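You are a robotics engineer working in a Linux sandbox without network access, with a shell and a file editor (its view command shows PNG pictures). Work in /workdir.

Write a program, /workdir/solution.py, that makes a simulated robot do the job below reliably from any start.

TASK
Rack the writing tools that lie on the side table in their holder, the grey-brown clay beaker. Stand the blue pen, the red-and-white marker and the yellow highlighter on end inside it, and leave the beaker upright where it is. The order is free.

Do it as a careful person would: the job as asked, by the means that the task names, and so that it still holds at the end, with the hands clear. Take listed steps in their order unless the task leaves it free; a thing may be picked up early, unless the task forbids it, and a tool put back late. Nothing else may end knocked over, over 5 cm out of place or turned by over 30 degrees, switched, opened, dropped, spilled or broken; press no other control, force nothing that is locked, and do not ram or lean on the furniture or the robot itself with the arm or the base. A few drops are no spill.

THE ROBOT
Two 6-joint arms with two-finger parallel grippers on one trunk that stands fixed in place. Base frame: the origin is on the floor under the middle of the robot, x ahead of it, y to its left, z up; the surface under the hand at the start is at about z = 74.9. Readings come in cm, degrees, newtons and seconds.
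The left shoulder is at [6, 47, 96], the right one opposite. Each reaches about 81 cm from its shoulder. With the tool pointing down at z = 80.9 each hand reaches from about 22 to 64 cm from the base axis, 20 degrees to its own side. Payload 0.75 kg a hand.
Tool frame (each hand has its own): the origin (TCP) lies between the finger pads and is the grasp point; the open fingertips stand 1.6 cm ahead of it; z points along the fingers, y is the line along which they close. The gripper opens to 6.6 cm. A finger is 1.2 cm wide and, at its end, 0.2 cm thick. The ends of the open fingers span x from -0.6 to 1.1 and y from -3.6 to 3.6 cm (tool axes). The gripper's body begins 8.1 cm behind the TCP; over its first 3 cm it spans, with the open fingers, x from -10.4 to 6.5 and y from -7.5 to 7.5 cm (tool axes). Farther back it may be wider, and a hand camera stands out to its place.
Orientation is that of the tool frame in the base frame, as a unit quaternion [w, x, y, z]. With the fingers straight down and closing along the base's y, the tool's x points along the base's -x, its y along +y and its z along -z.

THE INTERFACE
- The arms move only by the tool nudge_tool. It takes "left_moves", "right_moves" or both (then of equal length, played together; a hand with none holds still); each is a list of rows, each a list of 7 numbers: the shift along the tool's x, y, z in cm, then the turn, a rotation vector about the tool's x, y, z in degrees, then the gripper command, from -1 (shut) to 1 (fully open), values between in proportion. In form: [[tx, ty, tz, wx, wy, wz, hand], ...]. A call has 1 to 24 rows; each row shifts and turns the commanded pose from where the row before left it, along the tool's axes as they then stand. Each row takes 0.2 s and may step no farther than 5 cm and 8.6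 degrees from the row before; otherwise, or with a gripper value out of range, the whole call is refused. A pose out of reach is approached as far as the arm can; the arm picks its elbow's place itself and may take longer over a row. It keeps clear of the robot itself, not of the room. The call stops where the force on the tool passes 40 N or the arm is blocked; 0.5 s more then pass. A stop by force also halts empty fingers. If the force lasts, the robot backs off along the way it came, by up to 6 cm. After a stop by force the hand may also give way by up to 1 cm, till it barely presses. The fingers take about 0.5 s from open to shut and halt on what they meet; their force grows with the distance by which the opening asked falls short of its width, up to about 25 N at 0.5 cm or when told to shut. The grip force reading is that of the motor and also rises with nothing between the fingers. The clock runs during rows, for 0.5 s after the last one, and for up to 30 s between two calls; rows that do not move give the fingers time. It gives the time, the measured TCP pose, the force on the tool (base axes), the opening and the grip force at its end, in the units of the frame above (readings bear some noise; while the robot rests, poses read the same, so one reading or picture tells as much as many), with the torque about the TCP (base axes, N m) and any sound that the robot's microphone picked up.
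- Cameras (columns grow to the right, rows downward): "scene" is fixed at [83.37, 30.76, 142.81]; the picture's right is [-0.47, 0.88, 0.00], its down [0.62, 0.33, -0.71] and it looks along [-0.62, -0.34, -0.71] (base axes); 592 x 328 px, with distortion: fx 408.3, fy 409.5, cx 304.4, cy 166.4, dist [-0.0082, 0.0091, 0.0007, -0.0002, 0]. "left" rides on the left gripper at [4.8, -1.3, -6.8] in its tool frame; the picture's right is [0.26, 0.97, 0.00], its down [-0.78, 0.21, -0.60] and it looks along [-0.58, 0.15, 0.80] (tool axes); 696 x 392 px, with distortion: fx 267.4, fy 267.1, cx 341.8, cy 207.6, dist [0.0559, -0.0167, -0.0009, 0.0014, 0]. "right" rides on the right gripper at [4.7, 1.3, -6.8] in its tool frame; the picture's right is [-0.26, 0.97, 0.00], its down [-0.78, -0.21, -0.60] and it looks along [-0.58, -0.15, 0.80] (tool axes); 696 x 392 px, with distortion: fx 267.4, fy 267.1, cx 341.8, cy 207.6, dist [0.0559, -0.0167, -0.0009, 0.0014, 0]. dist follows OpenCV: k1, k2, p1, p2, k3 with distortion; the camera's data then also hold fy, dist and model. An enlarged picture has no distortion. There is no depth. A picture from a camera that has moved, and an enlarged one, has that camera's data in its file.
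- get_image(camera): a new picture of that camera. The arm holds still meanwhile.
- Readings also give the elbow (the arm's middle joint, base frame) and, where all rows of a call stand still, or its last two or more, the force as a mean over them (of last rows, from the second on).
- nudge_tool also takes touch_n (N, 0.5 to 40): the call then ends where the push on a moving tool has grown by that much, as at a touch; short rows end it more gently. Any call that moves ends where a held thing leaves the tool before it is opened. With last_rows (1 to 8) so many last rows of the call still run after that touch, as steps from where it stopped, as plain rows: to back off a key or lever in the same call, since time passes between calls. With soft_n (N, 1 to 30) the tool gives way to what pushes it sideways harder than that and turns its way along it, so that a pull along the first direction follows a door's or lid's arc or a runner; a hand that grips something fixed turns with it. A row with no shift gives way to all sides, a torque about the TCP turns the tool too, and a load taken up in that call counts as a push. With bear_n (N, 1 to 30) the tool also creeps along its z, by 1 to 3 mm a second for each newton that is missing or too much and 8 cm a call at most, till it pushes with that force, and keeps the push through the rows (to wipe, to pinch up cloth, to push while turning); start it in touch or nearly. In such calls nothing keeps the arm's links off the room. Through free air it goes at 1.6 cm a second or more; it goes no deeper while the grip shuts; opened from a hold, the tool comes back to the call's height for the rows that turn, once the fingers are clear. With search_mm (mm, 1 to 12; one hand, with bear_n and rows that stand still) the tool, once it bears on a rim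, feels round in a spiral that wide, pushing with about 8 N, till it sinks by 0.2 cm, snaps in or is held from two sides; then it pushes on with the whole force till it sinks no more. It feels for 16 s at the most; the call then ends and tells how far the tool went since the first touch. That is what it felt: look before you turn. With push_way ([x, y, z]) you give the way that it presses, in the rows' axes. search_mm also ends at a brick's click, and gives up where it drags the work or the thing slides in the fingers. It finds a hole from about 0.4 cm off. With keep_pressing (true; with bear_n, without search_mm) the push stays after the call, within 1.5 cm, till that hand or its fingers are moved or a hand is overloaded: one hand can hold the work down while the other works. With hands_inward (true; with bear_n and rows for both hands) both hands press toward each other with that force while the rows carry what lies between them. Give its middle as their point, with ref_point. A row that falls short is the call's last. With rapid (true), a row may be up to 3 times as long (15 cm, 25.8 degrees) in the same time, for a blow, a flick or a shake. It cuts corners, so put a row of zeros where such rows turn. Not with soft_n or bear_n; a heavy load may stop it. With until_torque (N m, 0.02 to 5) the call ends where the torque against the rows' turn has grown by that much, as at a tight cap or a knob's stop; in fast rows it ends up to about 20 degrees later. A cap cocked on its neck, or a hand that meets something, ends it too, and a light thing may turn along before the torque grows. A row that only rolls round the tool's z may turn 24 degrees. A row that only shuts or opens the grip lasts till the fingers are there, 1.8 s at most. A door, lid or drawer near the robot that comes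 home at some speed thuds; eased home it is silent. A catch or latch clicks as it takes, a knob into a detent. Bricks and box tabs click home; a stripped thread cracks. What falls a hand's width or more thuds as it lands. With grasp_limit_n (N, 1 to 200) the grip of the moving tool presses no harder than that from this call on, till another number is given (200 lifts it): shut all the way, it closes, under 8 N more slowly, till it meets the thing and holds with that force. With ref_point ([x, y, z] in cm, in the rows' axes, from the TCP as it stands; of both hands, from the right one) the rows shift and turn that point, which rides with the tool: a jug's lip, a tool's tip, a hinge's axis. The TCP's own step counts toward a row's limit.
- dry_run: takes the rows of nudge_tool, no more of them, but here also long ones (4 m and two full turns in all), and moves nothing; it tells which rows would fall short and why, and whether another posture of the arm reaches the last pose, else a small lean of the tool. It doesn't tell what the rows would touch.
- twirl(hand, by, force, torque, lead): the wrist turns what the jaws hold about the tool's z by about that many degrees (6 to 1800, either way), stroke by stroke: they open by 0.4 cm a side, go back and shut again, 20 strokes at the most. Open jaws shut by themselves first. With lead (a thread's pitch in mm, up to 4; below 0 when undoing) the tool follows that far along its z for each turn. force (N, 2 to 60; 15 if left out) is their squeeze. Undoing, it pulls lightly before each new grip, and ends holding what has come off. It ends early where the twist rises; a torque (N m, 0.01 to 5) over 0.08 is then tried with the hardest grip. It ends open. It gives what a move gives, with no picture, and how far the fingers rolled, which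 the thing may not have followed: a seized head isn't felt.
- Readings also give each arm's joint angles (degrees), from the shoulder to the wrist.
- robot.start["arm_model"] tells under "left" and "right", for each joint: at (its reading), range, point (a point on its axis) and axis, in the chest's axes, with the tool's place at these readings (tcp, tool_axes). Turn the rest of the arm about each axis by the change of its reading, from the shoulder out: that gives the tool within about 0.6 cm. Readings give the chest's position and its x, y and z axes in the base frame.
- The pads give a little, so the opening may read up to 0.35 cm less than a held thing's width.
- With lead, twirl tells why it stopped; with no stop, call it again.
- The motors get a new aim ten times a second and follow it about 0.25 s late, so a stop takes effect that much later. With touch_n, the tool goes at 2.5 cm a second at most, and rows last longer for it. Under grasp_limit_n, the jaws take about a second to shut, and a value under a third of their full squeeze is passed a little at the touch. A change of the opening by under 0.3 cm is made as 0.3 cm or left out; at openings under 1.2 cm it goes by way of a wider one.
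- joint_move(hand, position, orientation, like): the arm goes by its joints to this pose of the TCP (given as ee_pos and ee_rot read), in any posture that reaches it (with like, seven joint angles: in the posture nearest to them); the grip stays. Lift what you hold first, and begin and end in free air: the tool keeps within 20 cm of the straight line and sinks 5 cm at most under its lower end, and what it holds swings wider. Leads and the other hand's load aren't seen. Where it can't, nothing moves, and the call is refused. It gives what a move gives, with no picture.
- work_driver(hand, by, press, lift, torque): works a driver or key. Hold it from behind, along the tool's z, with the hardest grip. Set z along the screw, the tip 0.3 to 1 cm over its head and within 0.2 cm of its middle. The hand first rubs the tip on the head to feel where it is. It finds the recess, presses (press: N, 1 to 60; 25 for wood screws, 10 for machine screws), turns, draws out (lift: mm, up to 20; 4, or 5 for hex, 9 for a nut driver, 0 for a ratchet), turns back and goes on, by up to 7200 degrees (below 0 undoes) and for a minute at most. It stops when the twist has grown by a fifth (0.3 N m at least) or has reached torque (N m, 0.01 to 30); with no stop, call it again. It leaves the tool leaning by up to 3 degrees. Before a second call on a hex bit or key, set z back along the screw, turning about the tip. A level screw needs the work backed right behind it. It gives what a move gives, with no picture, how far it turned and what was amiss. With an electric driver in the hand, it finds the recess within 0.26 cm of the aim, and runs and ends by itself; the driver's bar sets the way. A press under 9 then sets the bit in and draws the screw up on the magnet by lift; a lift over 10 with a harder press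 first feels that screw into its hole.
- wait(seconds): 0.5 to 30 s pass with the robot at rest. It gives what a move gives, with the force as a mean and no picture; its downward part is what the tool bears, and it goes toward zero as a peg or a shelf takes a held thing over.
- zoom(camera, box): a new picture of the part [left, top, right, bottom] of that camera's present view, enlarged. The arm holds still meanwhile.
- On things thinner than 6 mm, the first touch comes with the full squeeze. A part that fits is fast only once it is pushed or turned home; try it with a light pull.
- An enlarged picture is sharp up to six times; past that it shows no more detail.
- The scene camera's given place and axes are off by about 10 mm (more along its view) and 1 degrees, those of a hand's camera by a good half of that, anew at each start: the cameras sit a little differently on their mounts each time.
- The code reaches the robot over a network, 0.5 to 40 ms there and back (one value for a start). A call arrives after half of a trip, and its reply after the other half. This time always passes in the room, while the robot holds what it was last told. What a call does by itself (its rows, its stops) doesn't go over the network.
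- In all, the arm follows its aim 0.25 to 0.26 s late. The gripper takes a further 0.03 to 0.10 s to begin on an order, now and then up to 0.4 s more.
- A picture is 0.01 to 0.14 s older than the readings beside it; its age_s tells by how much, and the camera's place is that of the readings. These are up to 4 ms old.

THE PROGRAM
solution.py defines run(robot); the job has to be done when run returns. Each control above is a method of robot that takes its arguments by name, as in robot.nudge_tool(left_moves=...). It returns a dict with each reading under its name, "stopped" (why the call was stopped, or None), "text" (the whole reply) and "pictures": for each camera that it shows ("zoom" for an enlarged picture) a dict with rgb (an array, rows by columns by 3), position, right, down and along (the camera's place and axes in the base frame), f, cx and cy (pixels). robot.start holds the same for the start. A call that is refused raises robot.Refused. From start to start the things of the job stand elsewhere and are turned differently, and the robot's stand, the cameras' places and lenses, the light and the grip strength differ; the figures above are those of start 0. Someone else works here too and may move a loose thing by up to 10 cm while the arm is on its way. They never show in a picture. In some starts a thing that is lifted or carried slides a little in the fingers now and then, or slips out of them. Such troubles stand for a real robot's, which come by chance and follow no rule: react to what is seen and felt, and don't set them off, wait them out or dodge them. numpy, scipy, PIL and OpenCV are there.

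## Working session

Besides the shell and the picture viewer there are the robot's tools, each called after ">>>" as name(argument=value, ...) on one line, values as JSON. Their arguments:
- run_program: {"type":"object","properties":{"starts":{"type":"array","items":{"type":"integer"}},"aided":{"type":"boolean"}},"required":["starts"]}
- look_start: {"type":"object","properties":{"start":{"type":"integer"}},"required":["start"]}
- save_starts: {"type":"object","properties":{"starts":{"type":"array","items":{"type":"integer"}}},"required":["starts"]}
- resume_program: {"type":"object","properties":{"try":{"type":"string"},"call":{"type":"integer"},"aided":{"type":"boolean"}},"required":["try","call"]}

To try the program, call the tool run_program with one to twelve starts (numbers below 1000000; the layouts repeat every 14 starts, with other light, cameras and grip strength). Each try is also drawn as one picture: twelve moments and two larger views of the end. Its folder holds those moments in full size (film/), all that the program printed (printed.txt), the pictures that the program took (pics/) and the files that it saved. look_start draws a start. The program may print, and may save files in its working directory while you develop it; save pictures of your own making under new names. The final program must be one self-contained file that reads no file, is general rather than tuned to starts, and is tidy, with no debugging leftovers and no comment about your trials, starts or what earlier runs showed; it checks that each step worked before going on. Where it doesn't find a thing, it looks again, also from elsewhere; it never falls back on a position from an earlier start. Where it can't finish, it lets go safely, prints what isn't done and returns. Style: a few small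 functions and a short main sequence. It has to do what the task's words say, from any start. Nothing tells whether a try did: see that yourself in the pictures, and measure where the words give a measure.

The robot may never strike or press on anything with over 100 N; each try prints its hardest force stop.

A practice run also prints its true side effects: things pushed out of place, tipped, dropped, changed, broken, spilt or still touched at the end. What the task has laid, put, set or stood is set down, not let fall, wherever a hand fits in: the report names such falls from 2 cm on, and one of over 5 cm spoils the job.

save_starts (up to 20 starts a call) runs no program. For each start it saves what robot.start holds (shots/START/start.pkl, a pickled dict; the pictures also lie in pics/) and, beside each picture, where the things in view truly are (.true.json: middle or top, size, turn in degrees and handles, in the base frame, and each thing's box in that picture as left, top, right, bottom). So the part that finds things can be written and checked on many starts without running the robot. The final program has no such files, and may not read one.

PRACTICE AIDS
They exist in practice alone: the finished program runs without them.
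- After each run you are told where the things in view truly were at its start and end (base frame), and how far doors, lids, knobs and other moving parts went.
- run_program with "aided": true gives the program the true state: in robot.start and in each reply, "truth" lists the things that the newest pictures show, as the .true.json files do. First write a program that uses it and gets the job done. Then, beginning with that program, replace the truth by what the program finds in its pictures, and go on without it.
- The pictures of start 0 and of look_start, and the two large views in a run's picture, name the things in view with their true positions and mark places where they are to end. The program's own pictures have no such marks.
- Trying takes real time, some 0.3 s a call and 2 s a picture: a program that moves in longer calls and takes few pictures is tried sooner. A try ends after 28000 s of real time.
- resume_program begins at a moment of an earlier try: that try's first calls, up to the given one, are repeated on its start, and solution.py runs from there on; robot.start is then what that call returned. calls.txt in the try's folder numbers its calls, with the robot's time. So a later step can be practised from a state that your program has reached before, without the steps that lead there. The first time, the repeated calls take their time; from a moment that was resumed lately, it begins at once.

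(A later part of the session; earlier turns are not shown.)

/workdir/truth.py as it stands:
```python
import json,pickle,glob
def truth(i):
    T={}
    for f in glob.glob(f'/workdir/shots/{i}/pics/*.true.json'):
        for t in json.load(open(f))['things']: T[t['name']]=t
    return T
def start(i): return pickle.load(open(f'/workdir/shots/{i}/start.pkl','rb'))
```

View /workdir/pics/layouts.png

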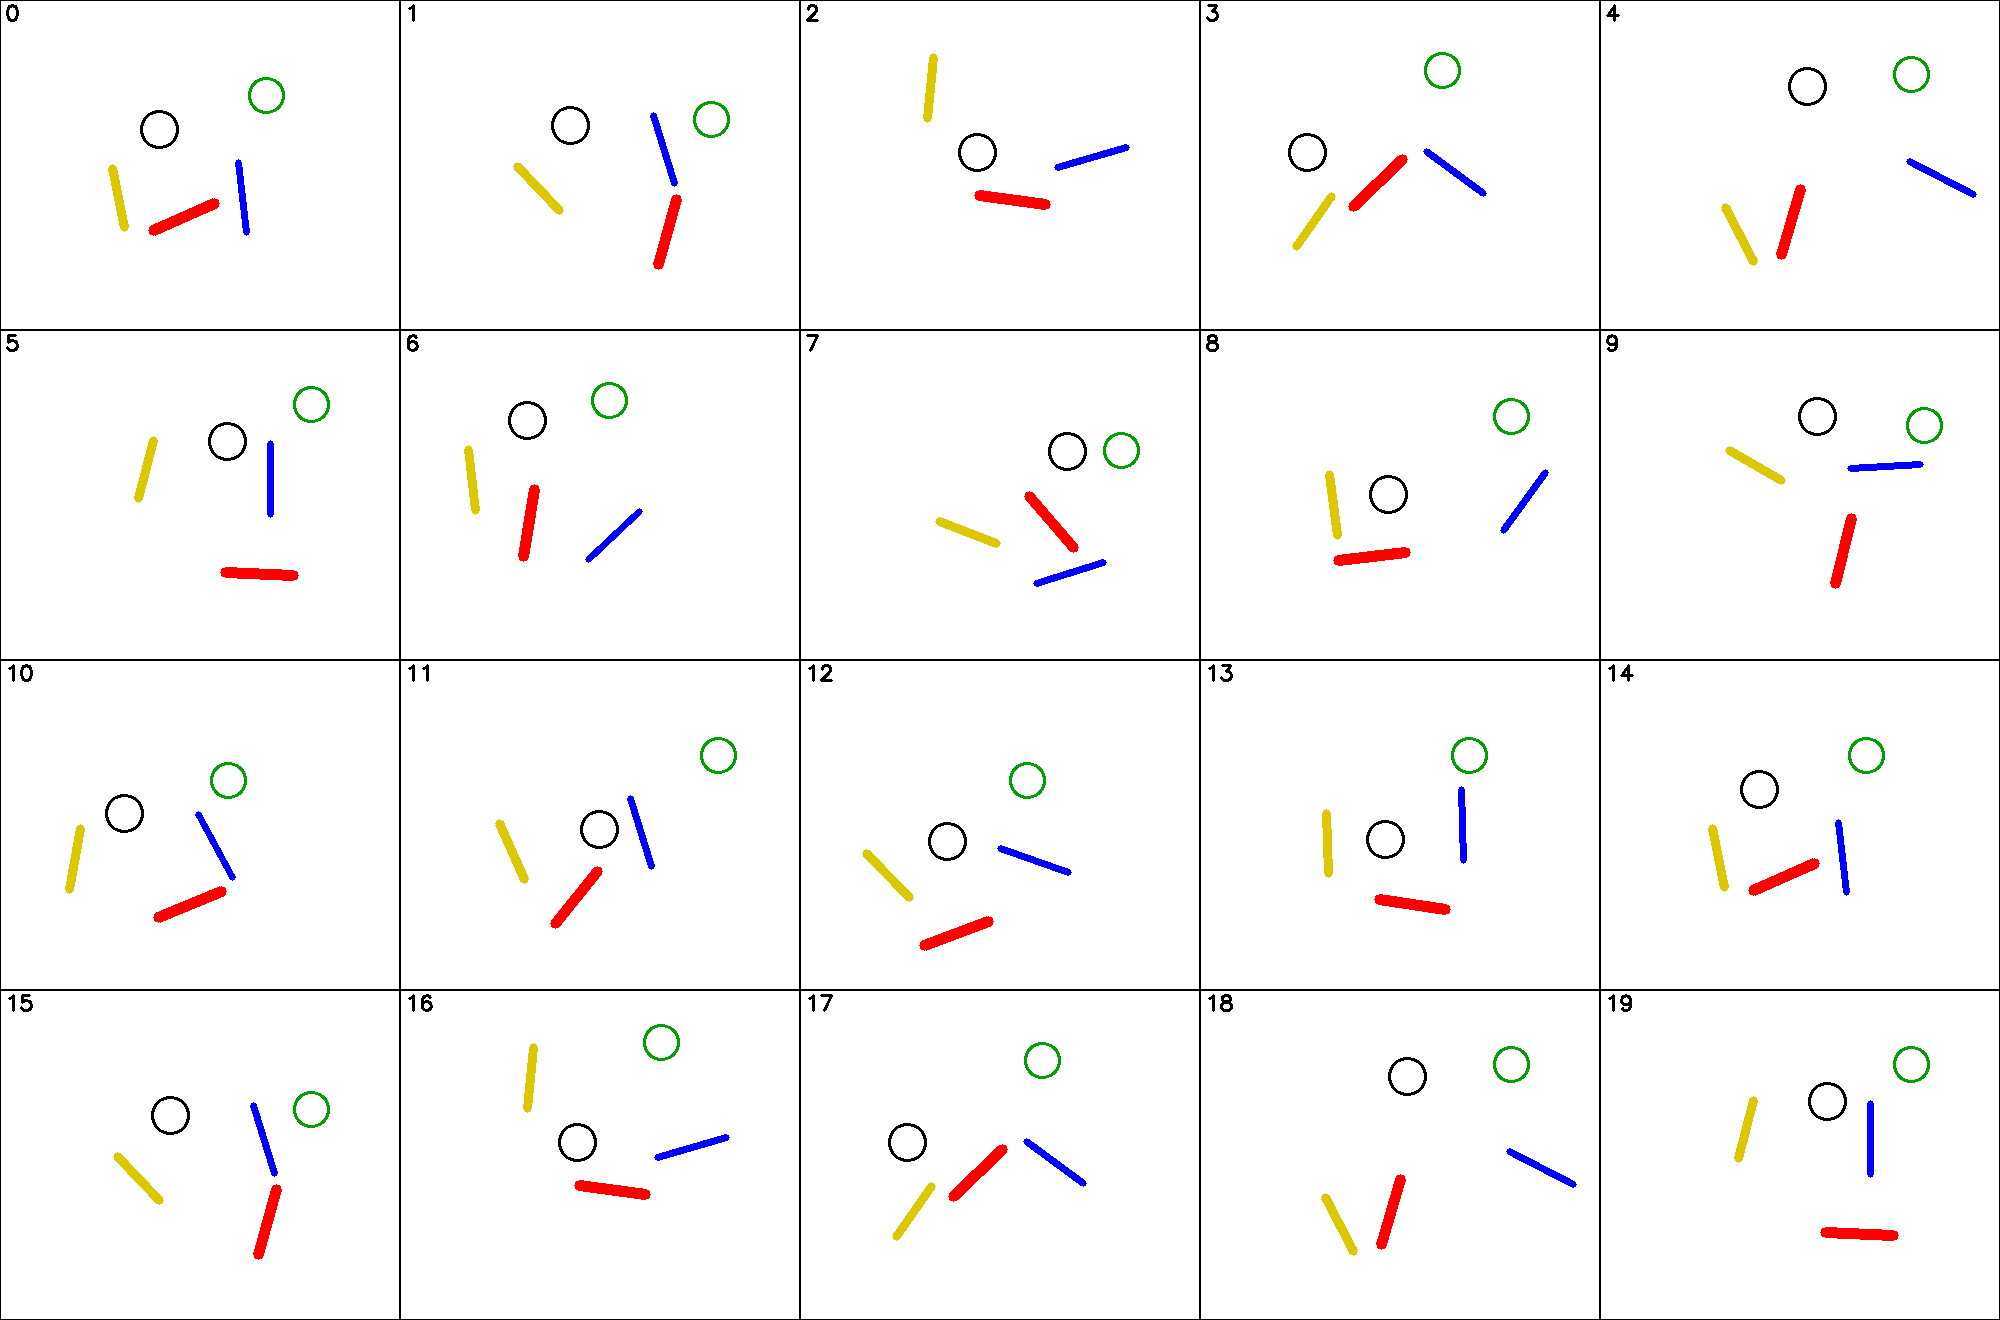

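```bash
cd /workdir; cat > solution.py <<'E'
import numpy as np, pickle
from scipy.spatial.transform import Rotation as Rot
def pose(r,h):
    q=r[h+'_ee_rot']; return np.array(r[h+'_ee_pos']),Rot.from_quat(q[1:]+q[:1]).as_matrix()
def show(tag,r,h='left'):
    p,R=pose(r,h); print(tag,r['time_s'],p,np.round(Rot.from_matrix(R@np.diag([-1,1,-1])).as_rotvec(degrees=True),1),r[h+'_contact_force'],r[h+'_width'],r[h+'_joint angles'],r['stopped'],list(r['pictures']))
def run(robot):
    r=robot.start; show('start',r)
    for i in range(3):
        r=robot.nudge_tool(left_moves=[[0,0,0,0,0,0,1]]); show('zero',r)
    print(r['text']); print(r.keys())
    for i in range(4):
        r=robot.nudge_tool(left_moves=[[0,0,3,0,0,0,1]]); show('down3',r)
    for i in range(5):
        r=robot.nudge_tool(left_moves=[[0,0,-0.3,0,0,0,1]]); show('up.3',r)
    for i in range(5):
        r=robot.nudge_tool(left_moves=[[0,-0.3,0,0,0,0,1]]); show('y-.3',r)
    r=robot.nudge_tool(left_moves=[[-2,-3,0,0,0,0,1]]*4); show('xy',r)
    for k in range(4):
        z=robot.zoom(camera='scene',box=[200,20,480,175])
        r=robot.nudge_tool(left_moves=[[0,0,0,0,0,10,1 if k<2 else -0.5]]*5); show('roll',r)
    print({a:b for a,b in z['pictures']['zoom'].items() if a!='rgb'},z['pictures']['zoom']['rgb'].shape, z['text'])
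    z=robot.get_image(camera='left'); print(z['text'],z.keys())
    z=robot.zoom(camera='left',box=[0,0,696,392]);print({a:b for a,b in z['pictures']['zoom'].items() if a!='rgb'},z['pictures']['zoom']['rgb'].shape)
    z=robot.zoom(camera='scene',box=[230,220,320,310]);print({a:b for a,b in z['pictures']['zoom'].items() if a!='rgb'},z['pictures']['zoom']['rgb'].shape)
    z=robot.zoom(camera='scene',box=[200,160,380,310]);print(z['pictures']['zoom']['rgb'].shape)
    d=robot.dry_run(left_moves=[[-50,0,0,0,0,0,1]]); print(d)
E
```

```text
(no output)
```

>>> run_program(starts=[0], aided=true)

```text
start 0: the program ran to its end; ended at 20 s after 31 calls; force stops 0; side effects: none; picture: runs/002_start0/film.png
truly, at the start (base frame, cm): pen middle [40.5, -8.5, 75.4], turned -173.0 degrees; clay beaker middle [54.2, 8.2, 79.6], turned 111.0 degrees; marker pen middle [36.6, 3.2, 75.8], turned -66.0 degrees; highlighter middle [40.4, 16.3, 75.7], turned 11.0 degrees; lid middle [60.9, -13.2, 101.2], turned -20.0 degrees; glass water bottle middle [60.9, -13.2, 88.3], turned -20.0 degrees
truly, at the end (base frame, cm): pen middle [40.5, -8.5, 75.4], turned -173.0 degrees; clay beaker middle [54.2, 8.2, 79.6], turned 111.0 degrees; marker pen middle [36.6, 3.2, 75.8], turned -66.0 degrees; highlighter middle [40.4, 16.3, 75.7], turned 11.0 degrees; lid middle [60.9, -13.2, 101.2], turned -20.0 degrees; glass water bottle middle [60.9, -13.2, 88.3], turned -20.0 degrees
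.12 96.72] [ 0.1 -0.1  0. ] [-8.6, 13.1, -4.1] 6.6 [51.8, 13.4, 0.0, 90.3, -0.1, 76.4, 51.8] None []
xy 13.6 [39.66  2.16 96.46] [0.3 0.1 0. ] [-16.2, 23.6, -6.7] 6.6 [53.1, 49.7, 0.0, 29.7, -0.1, 101.1, 53.0] None []
roll 15.2 [39.82  1.93 96.57] [  0.2   0.4 -49.8] [-18.2, 22.4, -6.4] 6.6 [53.1, 51.7, 0.0, 25.5, -0.1, 103.3, 3.3] None []
roll 16.8 [40.12  2.08 96.55] [  0.1   0.4 -98.4] [-15.8, 22.6, -7.7] 6.6 [52.8, 52.0, 0.0, 25.1, -0.1, 103.4, -45.7] None []
roll 18.3 [40.15  2.07 96.06] [  -0.3    1.4 -149.1] [-13.8, 15.0, -6.6] 1.64 [52.9, 53.3, 0.0, 23.5, -0.3, 104.3, -96.4] None []
roll 19.8 [39.98  2.01 94.97] [  2.   -2.1 160.6] [-0.5, 0.8, -4.4] 1.64 [53.0, 53.3, 0.0, 25.7, -0.2, 103.0, -146.5] None []
{'position': array([ 83.37,  30.76, 142.81]), 'right': array([-0.4739,  0.8806,  0.    ]), 'down': array([ 0.6215,  0.3345, -0.7084]), 'along': array([-0.6238, -0.3357, -0.7058]), 'f': 861.4, 'cx': 220.5, 'cy': 309.4, 'age_s': 0.117} (328, 592, 3) 2.11 times; it has an f, cx and cy of its own
taken dict_keys(['stopped', 'text', 'taken', 'truth', 'pictures'])
{'position': array([ 44.99,   1.25, 101.7 ]), 'right': array([-0.0821, -0.9962, -0.0268]), 'down': array([-0.7885,  0.0485,  0.6131]), 'along': array([-0.6095,  0.0715, -0.7895]), 'f': 271.9, 'cx': 343.6, 'cy': 205.4, 'age_s': 0.044} (390, 696, 3)
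{'position': array([ 83.37,  30.76, 142.81]), 'right': array([-0.4739,  0.8806,  0.    ]), 'down': array([ 0.6215,  0.3345, -0.7084]), 'along': array([-0.6238, -0.3357, -0.7058]), 'f': 1493.4, 'cx': 403.5, 'cy': -195.6, 'age_s': 0.097} (328, 592, 3)
(328, 592, 3)
{'stopped': None, 'text': 'every row is in reach', 'every row is in reach': '', 'truth': [{'name': 'pen', 'centre': [40.5, -8.5, 75.4], 'size': [14.2, 1.2, 1.0], 'yaw': -173.0, 'tilt': 0, 'foot_top_z': [74.9, 75.9]}, {'name': 'clay beaker', 'centre': [54.2, 8.2, 79.6], 'size': [7.4, 7.2, 9.5], 'yaw': 111.0, 'tilt': 0, 'foot_top_z': [74.9, 84.4]}, {'name': 'marker pen', 'centre': [36.6, 3.2, 75.8], 'size': [13.5, 2.0, 1.8], 'yaw': -66.0, 'tilt': 0, 'foot_top_z': [74.9, 76.7]}, {'name': 'highlighter', 'centre': [40.4, 16.3, 75.7], 'size': [12.2, 1.7, 1.7], 'yaw': 11.0, 'tilt': 0, 'foot_top_z': [74.9, 76.6]}, {'name': 'lid', 'centre': [60.9, -13.2, 101.2], 'size': [3.2, 3.2, 1.6], 'yaw': -20.0, 'tilt': 0, 'foot_top_z': [100.4, 102.0]}, {'name': 'glass water bottle', 'centre': [60.9, -13.2, 88.3], 'size': [6.8, 6.8, 26.8], 'yaw': -20.0, 'tilt': 0, 'foot_top_z': [74.9, 101.7]}], 'pictures': {}}
```

```bash
cd /workdir; head -c 5000 runs/002_start0/printed.txt; ls runs/002_start0 runs/002_start0/*/; cat > mont.py <<'E'
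import sys,cv2,numpy as np,os
out,cols=sys.argv[1],int(sys.argv[2]); fs=sys.argv[3:]
ims=[cv2.imread(f) for f in fs]
g=float(os.environ.get('G',1)); S=float(os.environ.get('S',1))
H=max(i.shape[0] for i in ims);W=max(i.shape[1] for i in ims)
T=[]
for f,i in zip(fs,ims):
    t=np.zeros((H,W,3),np.uint8);t[:i.shape[0],:i.shape[1]]=(255*(i/255.)**g).astype(np.uint8)
    t=cv2.resize(t,None,fx=S,fy=S,interpolation=cv2.INTER_AREA)
    cv2.putText(t,f.replace('runs/','').replace('pics/','')[-34:-4],(3,12),0,0.45,(0,255,255),1);T.append(t)
while len(T)%cols:T.append(T[0]*0)
cv2.imwrite(out,np.vstack([np.hstack(T[i:i+cols]) for i in range(0,len(T),cols)]))
E
G=0.55 python3 mont.py pics/a.png 3 runs/002_start0/pics/*zoom*.png
```

```text
start 0.0 [ 31.96  15.41 106.93] [0.6 0.3 0. ] [0.3, -0.4, -0.2] 6.6 [50.6, 10.3, 0.0, 75.0, 0.0, 95.4, 50.6] None ['scene', 'right', 'left']
zero 0.8 [ 31.93  15.41 106.93] [0.6 0.3 0. ] [-7.7, 7.3, -7.9] 6.6 [50.6, 10.3, 0.0, 75.0, 0.0, 95.4, 50.6] None []
zero 1.5 [ 31.93  15.41 106.93] [0.6 0.3 0. ] [-6.9, 8.2, -6.6] 6.6 [50.6, 10.3, 0.0, 75.0, 0.0, 95.4, 50.6] None []
zero 2.2 [ 31.93  15.41 106.93] [0.6 0.3 0. ] [-7.1, 7.3, -7.1] 6.6 [50.6, 10.3, 0.0, 75.0, 0.0, 95.4, 50.6] None []
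time_s: 2.2
left_ee_pos: [31.93, 15.41, 106.93]
left_ee_rot: [-0.003, 0.0, 1.0, 0.005]
left_contact_force: [-7.1, 7.3, -7.1]
left_mean force: [-6.73, 7.89, -6.91]
left_torque: [-0.27, -0.36, 0.04]
left_width: 6.6
left_grasp_force: 0.0
left_joint angles: [50.6, 10.3, 0.0, 75.0, 0.0, 95.4, 50.6]
left_elbow: [13.09, 38.31, 124.39]
right_ee_pos: [33.66, -11.22, 105.09]
right_ee_rot: [-0.004, 0.0, 1.0, -0.005]
right_contact_force: [-6.6, -8.3, -5.8]
right_mean force: [-6.45, -7.91, -5.52]
right_torque: [0.3, -0.3, 0.05]
right_width: 6.6
right_grasp_force: 0.1
right_joint angles: [52.3, 19.5, 0.0, 65.3, 0.0, 96.0, 52.3]
right_elbow: [15.5, -34.61, 122.33]
left joints allow a turn about the tool's z of: [220.0, -120.0]
chest position: [-0.01, -0.01, 95.99]
chest axes: [[1.0, 0.0, 0.0], [0.0, 1.0, 0.0], [0.0, 0.0, 1.0]]
dict_keys(['stopped', 'text', 'time_s', 'left_ee_pos', 'left_ee_rot', 'left_contact_force', 'left_mean force', 'left_torque', 'left_width', 'left_grasp_force', 'left_joint angles', 'left_elbow', 'right_ee_pos', 'right_ee_rot', 'right_contact_force', 'right_mean force', 'right_torque', 'right_width', 'right_grasp_force', 'right_joint angles', 'right_elbow', "left joints allow a turn about the tool's z of", 'chest position', 'chest axes', 'truth', 'pictures'])
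down3 2.9 [ 31.95  15.39 104.14] [0.7 0.6 0. ] [5.3, -7.6, 4.9] 6.6 [50.6, 10.3, 0.0, 80.4, 0.0, 90.3, 50.6] None []
down3 3.6 [ 31.96  15.42 101.13] [0.3 0.2 0. ] [4.6, -5.3, 4.7] 6.6 [50.6, 10.3, 0.0, 86.1, -0.1, 84.1, 50.6] None []
down3 4.4 [31.94 15.47 98.68] [-0.1 -0.2  0. ] [0.8, -1.3, 6.2] 6.6 [50.6, 10.5, 0.0, 90.6, -0.1, 78.7, 50.6] None []
down3 5.1 [32.   15.4  95.63] [-0.1 -0.2  0.1] [1.0, -2.0, 6.3] 6.6 [50.6, 12.0, 0.0, 94.4, -0.1, 73.3, 50.6] None []
up.3 5.8 [32.   15.42 95.53] [-0.1 -0.2  0. ] [-3.0, 5.9, -0.6] 6.6 [50.6, 12.1, 0.0, 94.6, -0.1, 73.2, 50.6] None []
up.3 6.5 [31.86 15.59 95.54] [0.5 0.2 0. ] [-7.3, 9.6, -4.8] 6.6 [50.6, 12.1, 0.0, 94.5, -0.1, 73.9, 50.6] None []
up.3 7.2 [31.85 15.59 95.66] [0.5 0.3 0.1] [-5.9, 8.3, -5.4] 6.6 [50.6, 12.1, 0.0, 94.3, -0.1, 74.2, 50.6] None []
up.3 8.0 [31.84 15.6  95.85] [0.7 0.3 0.1] [-7.4, 7.3, -5.5] 6.6 [50.6, 12.1, 0.0, 93.9, -0.1, 74.8, 50.6] None []
up.3 8.7 [31.83 15.61 96.04] [0.8 0.5 0.1] [-5.9, 5.3, -6.1] 6.6 [50.6, 12.1, 0.0, 93.6, -0.1, 75.3, 50.6] None []
y-.3 9.4 [31.91 15.39 96.35] [0.5 0.3 0.1] [-6.7, 9.4, -5.1] 6.6 [50.7, 12.1, 0.0, 92.9, -0.1, 75.6, 50.8] None []
y-.3 10.1 [31.99 15.03 96.72] [ 0.1 -0.1  0.1] [-9.4, 13.1, -4.5] 6.6 [50.9, 12.1, 0.0, 92.1, -0.1, 75.8, 51.0] None []
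y-.3 10.8 [31.83 14.73 96.73] [ 0.1 -0.1  0. ] [-8.3, 13.3, -4.3] 6.6 [51.3, 12.4, 0.0, 91.7, -0.1, 76.0, 51.4] None []
y-.3 11.6 [31.87 14.51 96.65] [0.2 0.  0. ] [-9.8, 12.4, -3.5] 6.6 [51.5, 12.9, 0.0, 91.2, -0.1, 76.1, 51.5] None []
y-.3 12.3 [31.92 14.12 96.72] [ 0.1 -0.1  0. ] [-8.6, 13.1, -4.1] 6.6 [51.8, 13.4, 0.0, 90.3, -0.1, 76.4, 51.8] None []
xy 13.6 [39.66  2.16 96.46] [0.3 0.1 0. ] [-16.2, 23.6, -6.7] 6.6 [53.1, 49.7, 0.0, 29.7, -0.1, 101.1, 53.0] None []
roll 15.2 [39.82  1.93 96.57] [  0.2   0.4 -49.8] [-18.2, 22.4, -6.4] 6.6 [53.1, 51.7, 0.0, 25.5, -0.1, 103.3, 3.3] None []
roll 16.8 [40.12  2.08 96.55] [  0.1   0.4 -98.4] [-15.8, 22.6, -7.7] 6.6 [52.8, 52.0, 0.0, 25.1, -0.1, 103.4, -45.7] None []
roll 18.3 [40.15  2.07 96.06] [  -0.3    1.4 -149.1] [-13.8, 15.0, -6.6] 1.64 [52.9, 53.3, 0.0, 23.5, -0.3, 104.3, -96.4] None []
roll 19.8 [39.98  2.01 94.97] [  2.   -2.1 160.6] [-0.5, 0.8, -4.4] 1.64 [53.0, 53.3, 0.0, 25.7, -0.2, 103.0, -146.5] None []
{'position': array([ 83.37,  30.76, 142.81]), 'right': array([-0.4739,  0.8806,  0.    ]), 'down': array([ 0.6215,  0.3345, -0.7084]), 'along': array([-0.6238, -0.3357, -0.7058]), 'f': 861.4, 'cx': 220.5, 'cy': 309.4, 'age_s': 0.117} (328, 592, 3) 2.11 times; it has an f, cx and cy of its own
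taken dict_keys(['stopped', 'text', 'taken', 'truth', 'pictures'])
{'position': array([ 44.99,   1.25, 101.7 ]), 'right': array([-0.0821, -0.9962, -0.0268]), 'down': array([-0.7885,  0.0485,  0.6131]), 'along': array([-0.6095,  0.0715, -0.7895]), 'f': 271.9, 'cx': 343.6, 'cy': 205.4, 'age_s': 0.044} (390, 696, 3)
{'position': array([ 83.37,  30.76, 142.81]), 'right': array([-0.4739,  0.8806,  0.    ]), 'down': array([ 0.6215,  0.3345, -0.7084]), 'along': array([-0.6238, -0.3357, -0.7058]), 'f': 1493.4, 'cx': 403.5, 'cy': -195.6, 'age_s': 0.097} (328, 592, 3)
(328, 592, 3)
{'stopped': None, 'text': 'every row is in reach', 'every row is in reach': '', 'trruns/002_start0:
calls.txt
film
film.png
pics
printed.txt
solution.py

runs/002_start0/film/:
00_0s.png
01_0s.png
02_5s.png
03_5s.png
04_5s.png
05_10s.png
06_10s.png
07_15s.png
08_15s.png
09_15s.png
10_20s.png
11_20s.png

runs/002_start0/pics/:
000_left.json
000_left.png
000_right.json
000_right.png
000_scene.json
000_scene.png
021_zoom.json
021_zoom.png
024_zoom.json
024_zoom.png
026_zoom.json
026_zoom.png
028_zoom.json
028_zoom.png
030_left.json
030_left.png
031_zoom.json
031_zoom.png
032_zoom.json
032_zoom.png
033_zoom.json
033_zoom.png
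```

View /workdir/pics/a.png

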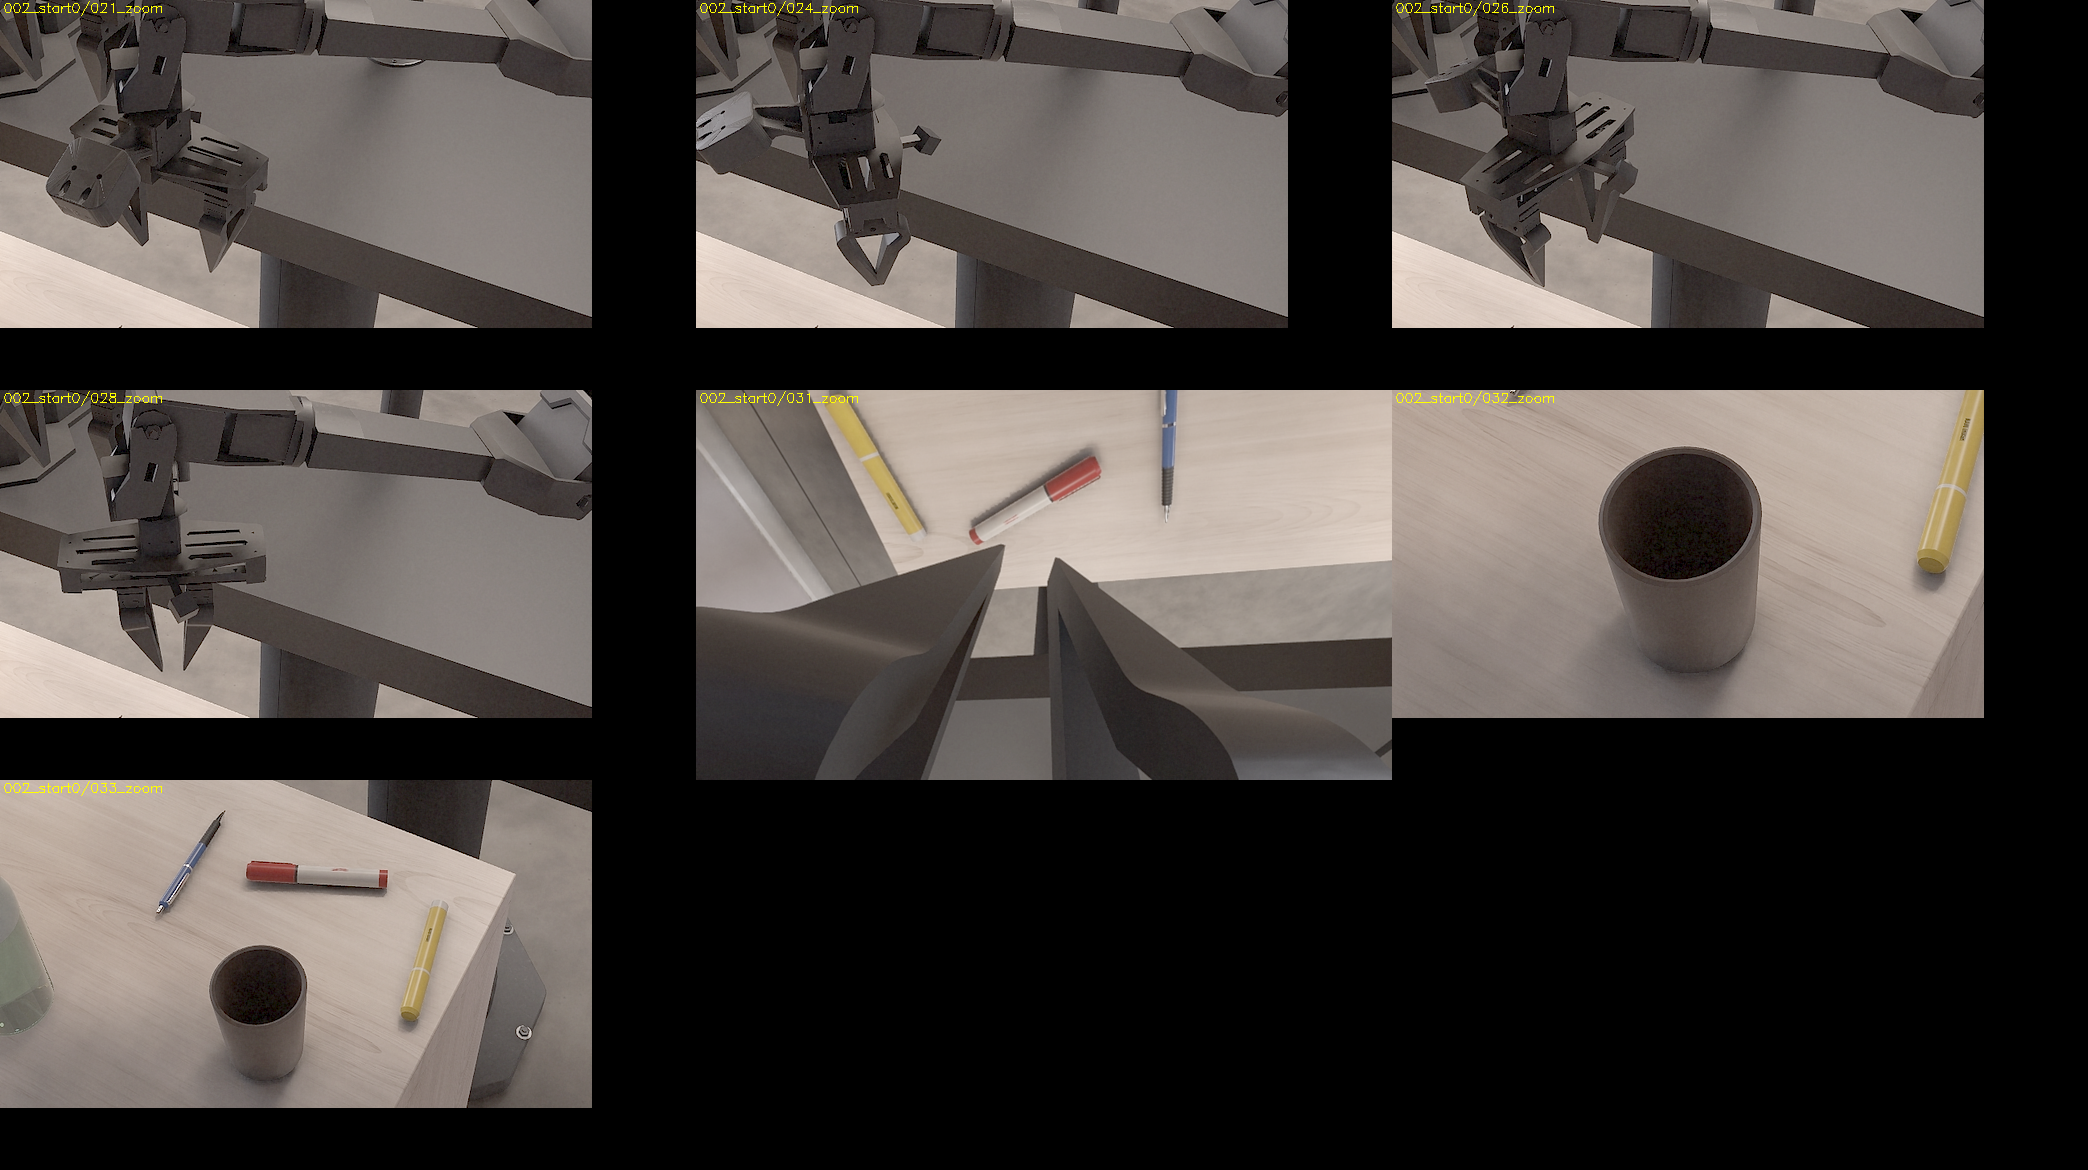

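```bash
cd /workdir; mkdir -p src; cat > src/kin.py <<'E'
import itertools
from dataclasses import dataclass, field

import cv2
import numpy as np
from scipy import ndimage, optimize
from scipy.spatial.transform import Rotation

TABLE_Z = 74.9
UP = np.array([0.0, 0.0, 1.0])
UPPER_ARM, FOREARM, HAND, ELBOW_BEND = 30.59, 30.0, 19.97, 11.3
JOINT_LOW = np.array([-100, -90, 16, -168, 14, -168])
JOINT_HIGH = np.array([100, 65, 165, 168, 121, 168])


def unit(v):
    return v / np.linalg.norm(v, axis=-1, keepdims=True)


def turn(axis, degrees):
    return cv2.Rodrigues(np.asarray(axis, float) * np.radians(degrees))[0]


def heading(degrees):
    a = np.radians(degrees)
    return np.stack([np.cos(a), np.sin(a), 0 * a], -1)

X, Y, Z = np.eye(3)

class Kin:
    def __init__(self, side):
        self.side = side
        self.sign = 1 if side == "right" else -1
        self.shoulder = np.array([6, -47.0 * self.sign, 96])

    def forward(self, q):
        """TCP, tool axes and elbow at the joint angles q."""
        waist = turn(Z, self.sign * q[0])
        elbow = self.shoulder + waist @ turn(Y, q[1] + ELBOW_BEND) @ Z * UPPER_ARM
        forearm = waist @ turn(Y, q[1] + q[2])
        axes = forearm @ turn(Z, self.sign * q[3]) @ turn(Y, q[4]) @ turn(Z, self.sign * q[5])
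        return elbow + forearm[:, 2] * FOREARM + axes[:, 2] * HAND, axes, elbow

    def inverse(self, tcp, axes):
        wrist = tcp - HAND * axes[:, 2] - self.shoulder
        reach = np.linalg.norm(wrist)
        if not 10 < reach < UPPER_ARM + FOREARM:
            return None
        bearing = np.degrees(np.arctan2(wrist[1], wrist[0]))
        slope, at_shoulder, at_wrist = np.degrees(np.arccos([
            wrist[2] / reach,
            (reach ** 2 + UPPER_ARM ** 2 - FOREARM ** 2) / (2 * reach * UPPER_ARM),
            (reach ** 2 + FOREARM ** 2 - UPPER_ARM ** 2) / (2 * reach * FOREARM)]))
        rest = (turn(Z, bearing) @ turn(Y, slope + at_wrist)).T @ axes
        roll, pitch, spin = np.degrees([np.arctan2(rest[1, 2], rest[0, 2]), np.arccos(np.clip(rest[2, 2], -1, 1)),
                                        np.arctan2(rest[2, 1], -rest[2, 0])])
        q = np.array([self.sign * bearing, slope - at_shoulder - ELBOW_BEND, at_shoulder + at_wrist + ELBOW_BEND,
                      self.sign * roll, pitch, self.sign * spin])
        return q if np.all((q > JOINT_LOW) & (q < JOINT_HIGH)) else None
E
cat > t1.py <<'E'
exec(open('src/kin.py').read())
from truth import *
for i in range(3):
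  s=start(i)
  for side in('left','right'):
    k=Kin(side);q=np.delete(s['arm_model'][side]['at'],2)
    p,R,e=k.forward(q);print(np.round(p-s[side+'_ee_pos'],2),np.abs(R.T-s['arm_model'][side]['tool_axes']).max().round(4),np.round(k.inverse(p,R)-q,3))
q=np.array([30,20,70,80,40,-50.]);print(k.inverse(*k.forward(q)[:2]))
for i in range(20):
    s=start(i);o=[]
    for side in('left','right'):
        P=s['pictures'][side];q=s[side+'_ee_rot'];R=Rotation.from_quat(q[1:]+q[:1]).as_matrix()
        o+=[np.round(R.T@(P['position']-s[side+'_ee_pos']),1),np.round(R.T@P['along'],2),P['f']]
    P=s['pictures']['scene'];print(i,*o,P['position'].round(),P['f'],P['rgb'].shape,s['pictures']['left']['rgb'].shape)
E
python3 t1.py
```

```text
[ 0.01 -0.04 -0.01] 0.0009 [ 0. -0.  0. -0.  0.  0.]
[-0.01  0.03 -0.03] 0.0009 [-0. -0. -0. -0.  0. -0.]
[ 0.03 -0.02 -0.02] 0.0008 [-0. -0.  0.  0.  0.  0.]
[ 0.01  0.02 -0.02] 0.0009 [ 0. -0.  0. -0.  0.  0.]
[ 0.02 -0.03 -0.  ] 0.0008 [-0.  0. -0. -0.  0. -0.]
[0.02 0.04 0.  ] 0.0008 [ 0.  0.  0. -0.  0.  0.]
[ 30.  20.  70.  80.  40. -50.]
0 [ 4.8 -1.1 -6.8] [-0.58  0.15  0.8 ] 267.4 [ 4.7  1.2 -6.7] [-0.58 -0.15  0.8 ] 267.4 [ 83.  31. 143.] 408.3 (328, 592, 3) (392, 696, 3)
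1 [ 4.8 -1.1 -6.8] [-0.58  0.15  0.8 ] 267.4 [ 4.7  1.2 -6.7] [-0.58 -0.15  0.8 ] 267.4 [ 72.  40. 149.] 443.1 (328, 592, 3) (392, 696, 3)
2 [ 4.8 -1.1 -6.8] [-0.58  0.15  0.8 ] 267.4 [ 4.7  1.3 -6.8] [-0.58 -0.15  0.8 ] 267.4 [ 80. -54. 151.] 421.1 (328, 592, 3) (392, 696, 3)
3 [ 4.8 -1.1 -6.8] [-0.58  0.15  0.8 ] 267.4 [ 4.7  1.2 -6.7] [-0.58 -0.15  0.8 ] 267.4 [ 79. -32. 145.] 401.9 (328, 592, 3) (392, 696, 3)
4 [ 4.8 -1.1 -6.8] [-0.58  0.15  0.8 ] 267.4 [ 4.7  1.3 -6.7] [-0.58 -0.15  0.8 ] 267.4 [ 89. -36. 155.] 443.1 (328, 592, 3) (392, 696, 3)
5 [ 4.8 -1.1 -6.8] [-0.58  0.15  0.8 ] 267.4 [ 4.7  1.2 -6.7] [-0.58 -0.15  0.8 ] 267.4 [ 77.  28. 154.] 375.5 (328, 592, 3) (392, 696, 3)
6 [ 4.8 -1.1 -6.8] [-0.58  0.15  0.8 ] 267.4 [ 4.7  1.2 -6.7] [-0.58 -0.15  0.8 ] 267.4 [ 59.  66. 144.] 417.9 (328, 592, 3) (392, 696, 3)
7 [ 4.8 -1.1 -6.8] [-0.58  0.15  0.8 ] 267.4 [ 4.6  1.2 -6.5] [-0.58 -0.15  0.8 ] 267.4 [ 81. -15. 154.] 394.7 (328, 592, 3) (392, 696, 3)
8 [ 4.8 -1.1 -6.8] [-0.58  0.15  0.8 ] 267.4 [ 4.7  1.2 -6.7] [-0.58 -0.15  0.8 ] 267.4 [ 89. -12. 151.] 443.1 (328, 592, 3) (392, 696, 3)
9 [ 4.8 -1.1 -6.8] [-0.58  0.15  0.8 ] 267.4 [ 4.7  1.2 -6.8] [-0.58 -0.15  0.8 ] 267.4 [ 63.  51. 143.] 418.9 (328, 592, 3) (392, 696, 3)
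10 [ 4.8 -1.1 -6.8] [-0.58  0.15  0.8 ] 267.4 [ 4.7  1.2 -6.8] [-0.58 -0.15  0.8 ] 267.4 [ 71.  32. 154.] 392.2 (328, 592, 3) (392, 696, 3)
11 [ 4.8 -1.1 -6.9] [-0.58  0.15  0.8 ] 267.4 [ 4.8  1.2 -6.7] [-0.58 -0.15  0.8 ] 267.4 [ 71. -43. 138.] 433.7 (328, 592, 3) (392, 696, 3)
12 [ 4.8 -1.1 -6.8] [-0.58  0.15  0.8 ] 267.4 [ 4.7  1.3 -6.7] [-0.58 -0.15  0.8 ] 267.4 [ -7.  42. 156.] 443.1 (328, 592, 3) (392, 696, 3)
13 [ 4.8 -1.1 -6.8] [-0.58  0.15  0.8 ] 267.4 [ 4.7  1.2 -6.7] [-0.58 -0.15  0.8 ] 267.4 [ 59.  61. 136.] 416.7 (328, 592, 3) (392, 696, 3)
14 [ 4.8 -1.1 -6.8] [-0.58  0.15  0.8 ] 267.4 [ 4.8  1.2 -6.8] [-0.58 -0.15  0.8 ] 267.4 [ 79.  39. 142.] 411.3 (328, 592, 3) (392, 696, 3)
15 [ 4.8 -1.1 -6.8] [-0.58  0.15  0.8 ] 267.4 [ 4.7  1.2 -6.8] [-0.58 -0.15  0.8 ] 267.4 [ 89.  14. 145.] 397.7 (328, 592, 3) (392, 696, 3)
16 [ 4.8 -1.1 -6.8] [-0.57  0.15  0.8 ] 267.4 [ 4.7  1.3 -6.7] [-0.58 -0.15  0.8 ] 267.4 [ 96. -45. 144.] 438.4 (328, 592, 3) (392, 696, 3)
17 [ 4.8 -1.1 -6.8] [-0.58  0.15  0.8 ] 267.4 [ 4.7  1.2 -6.7] [-0.58 -0.15  0.8 ] 267.4 [ 72. -33. 150.] 384.2 (328, 592, 3) (392, 696, 3)
18 [ 4.8 -1.1 -6.8] [-0.58  0.15  0.8 ] 267.4 [ 4.8  1.2 -6.7] [-0.58 -0.15  0.8 ] 267.4 [ 69.  53. 139.] 443.1 (328, 592, 3) (392, 696, 3)
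19 [ 4.8 -1.1 -6.8] [-0.58  0.15  0.8 ] 267.4 [ 4.7  1.3 -6.8] [-0.58 -0.15  0.8 ] 267.4 [ 77.  29. 154.] 376.9 (328, 592, 3) (392, 696, 3)
```

```bash
cd /workdir; cat > t2.py <<'E'
import numpy as np
from truth import *
def ray(P,u,v):
    d=P['along']+P['right']*(u-P['cx'])/P['f']+P['down']*(v-P['cy'])/P['f'];return P['position'],d/np.linalg.norm(d)
def tri(rs):
    A=sum(np.eye(3)-np.outer(d,d) for o,d in rs);b=sum((np.eye(3)-np.outer(d,d))@o for o,d in rs);return np.linalg.solve(A,b)
S=lambda i:start(i)['pictures']['scene']
print(tri([ray(S(7),29,155),ray(S(8),42,147),ray(S(4),13,239),ray(S(0),135,57)]))
print(tri([ray(S(7),519,68),ray(S(8),568,99),ray(S(4),468,69),ray(S(10),564,243)]))
E
python3 t2.py; python3 -c "
import cv2,numpy as np
a=cv2.imread('runs/002_start0/pics/024_zoom.png')[20:300,0:260];b=cv2.imread('runs/002_start0/pics/028_zoom.png')[20:300,30:290]
im=(255*(np.hstack([a,b])/255.)**.45).astype(np.uint8)
cv2.imwrite('pics/a.png',cv2.resize(im,None,fx=2.5,fy=2.5,interpolation=cv2.INTER_CUBIC))"
```

```text
[ 15.12013167 -61.02198494  82.14054539]
[17.09194851 58.99932613 83.35693502]
```

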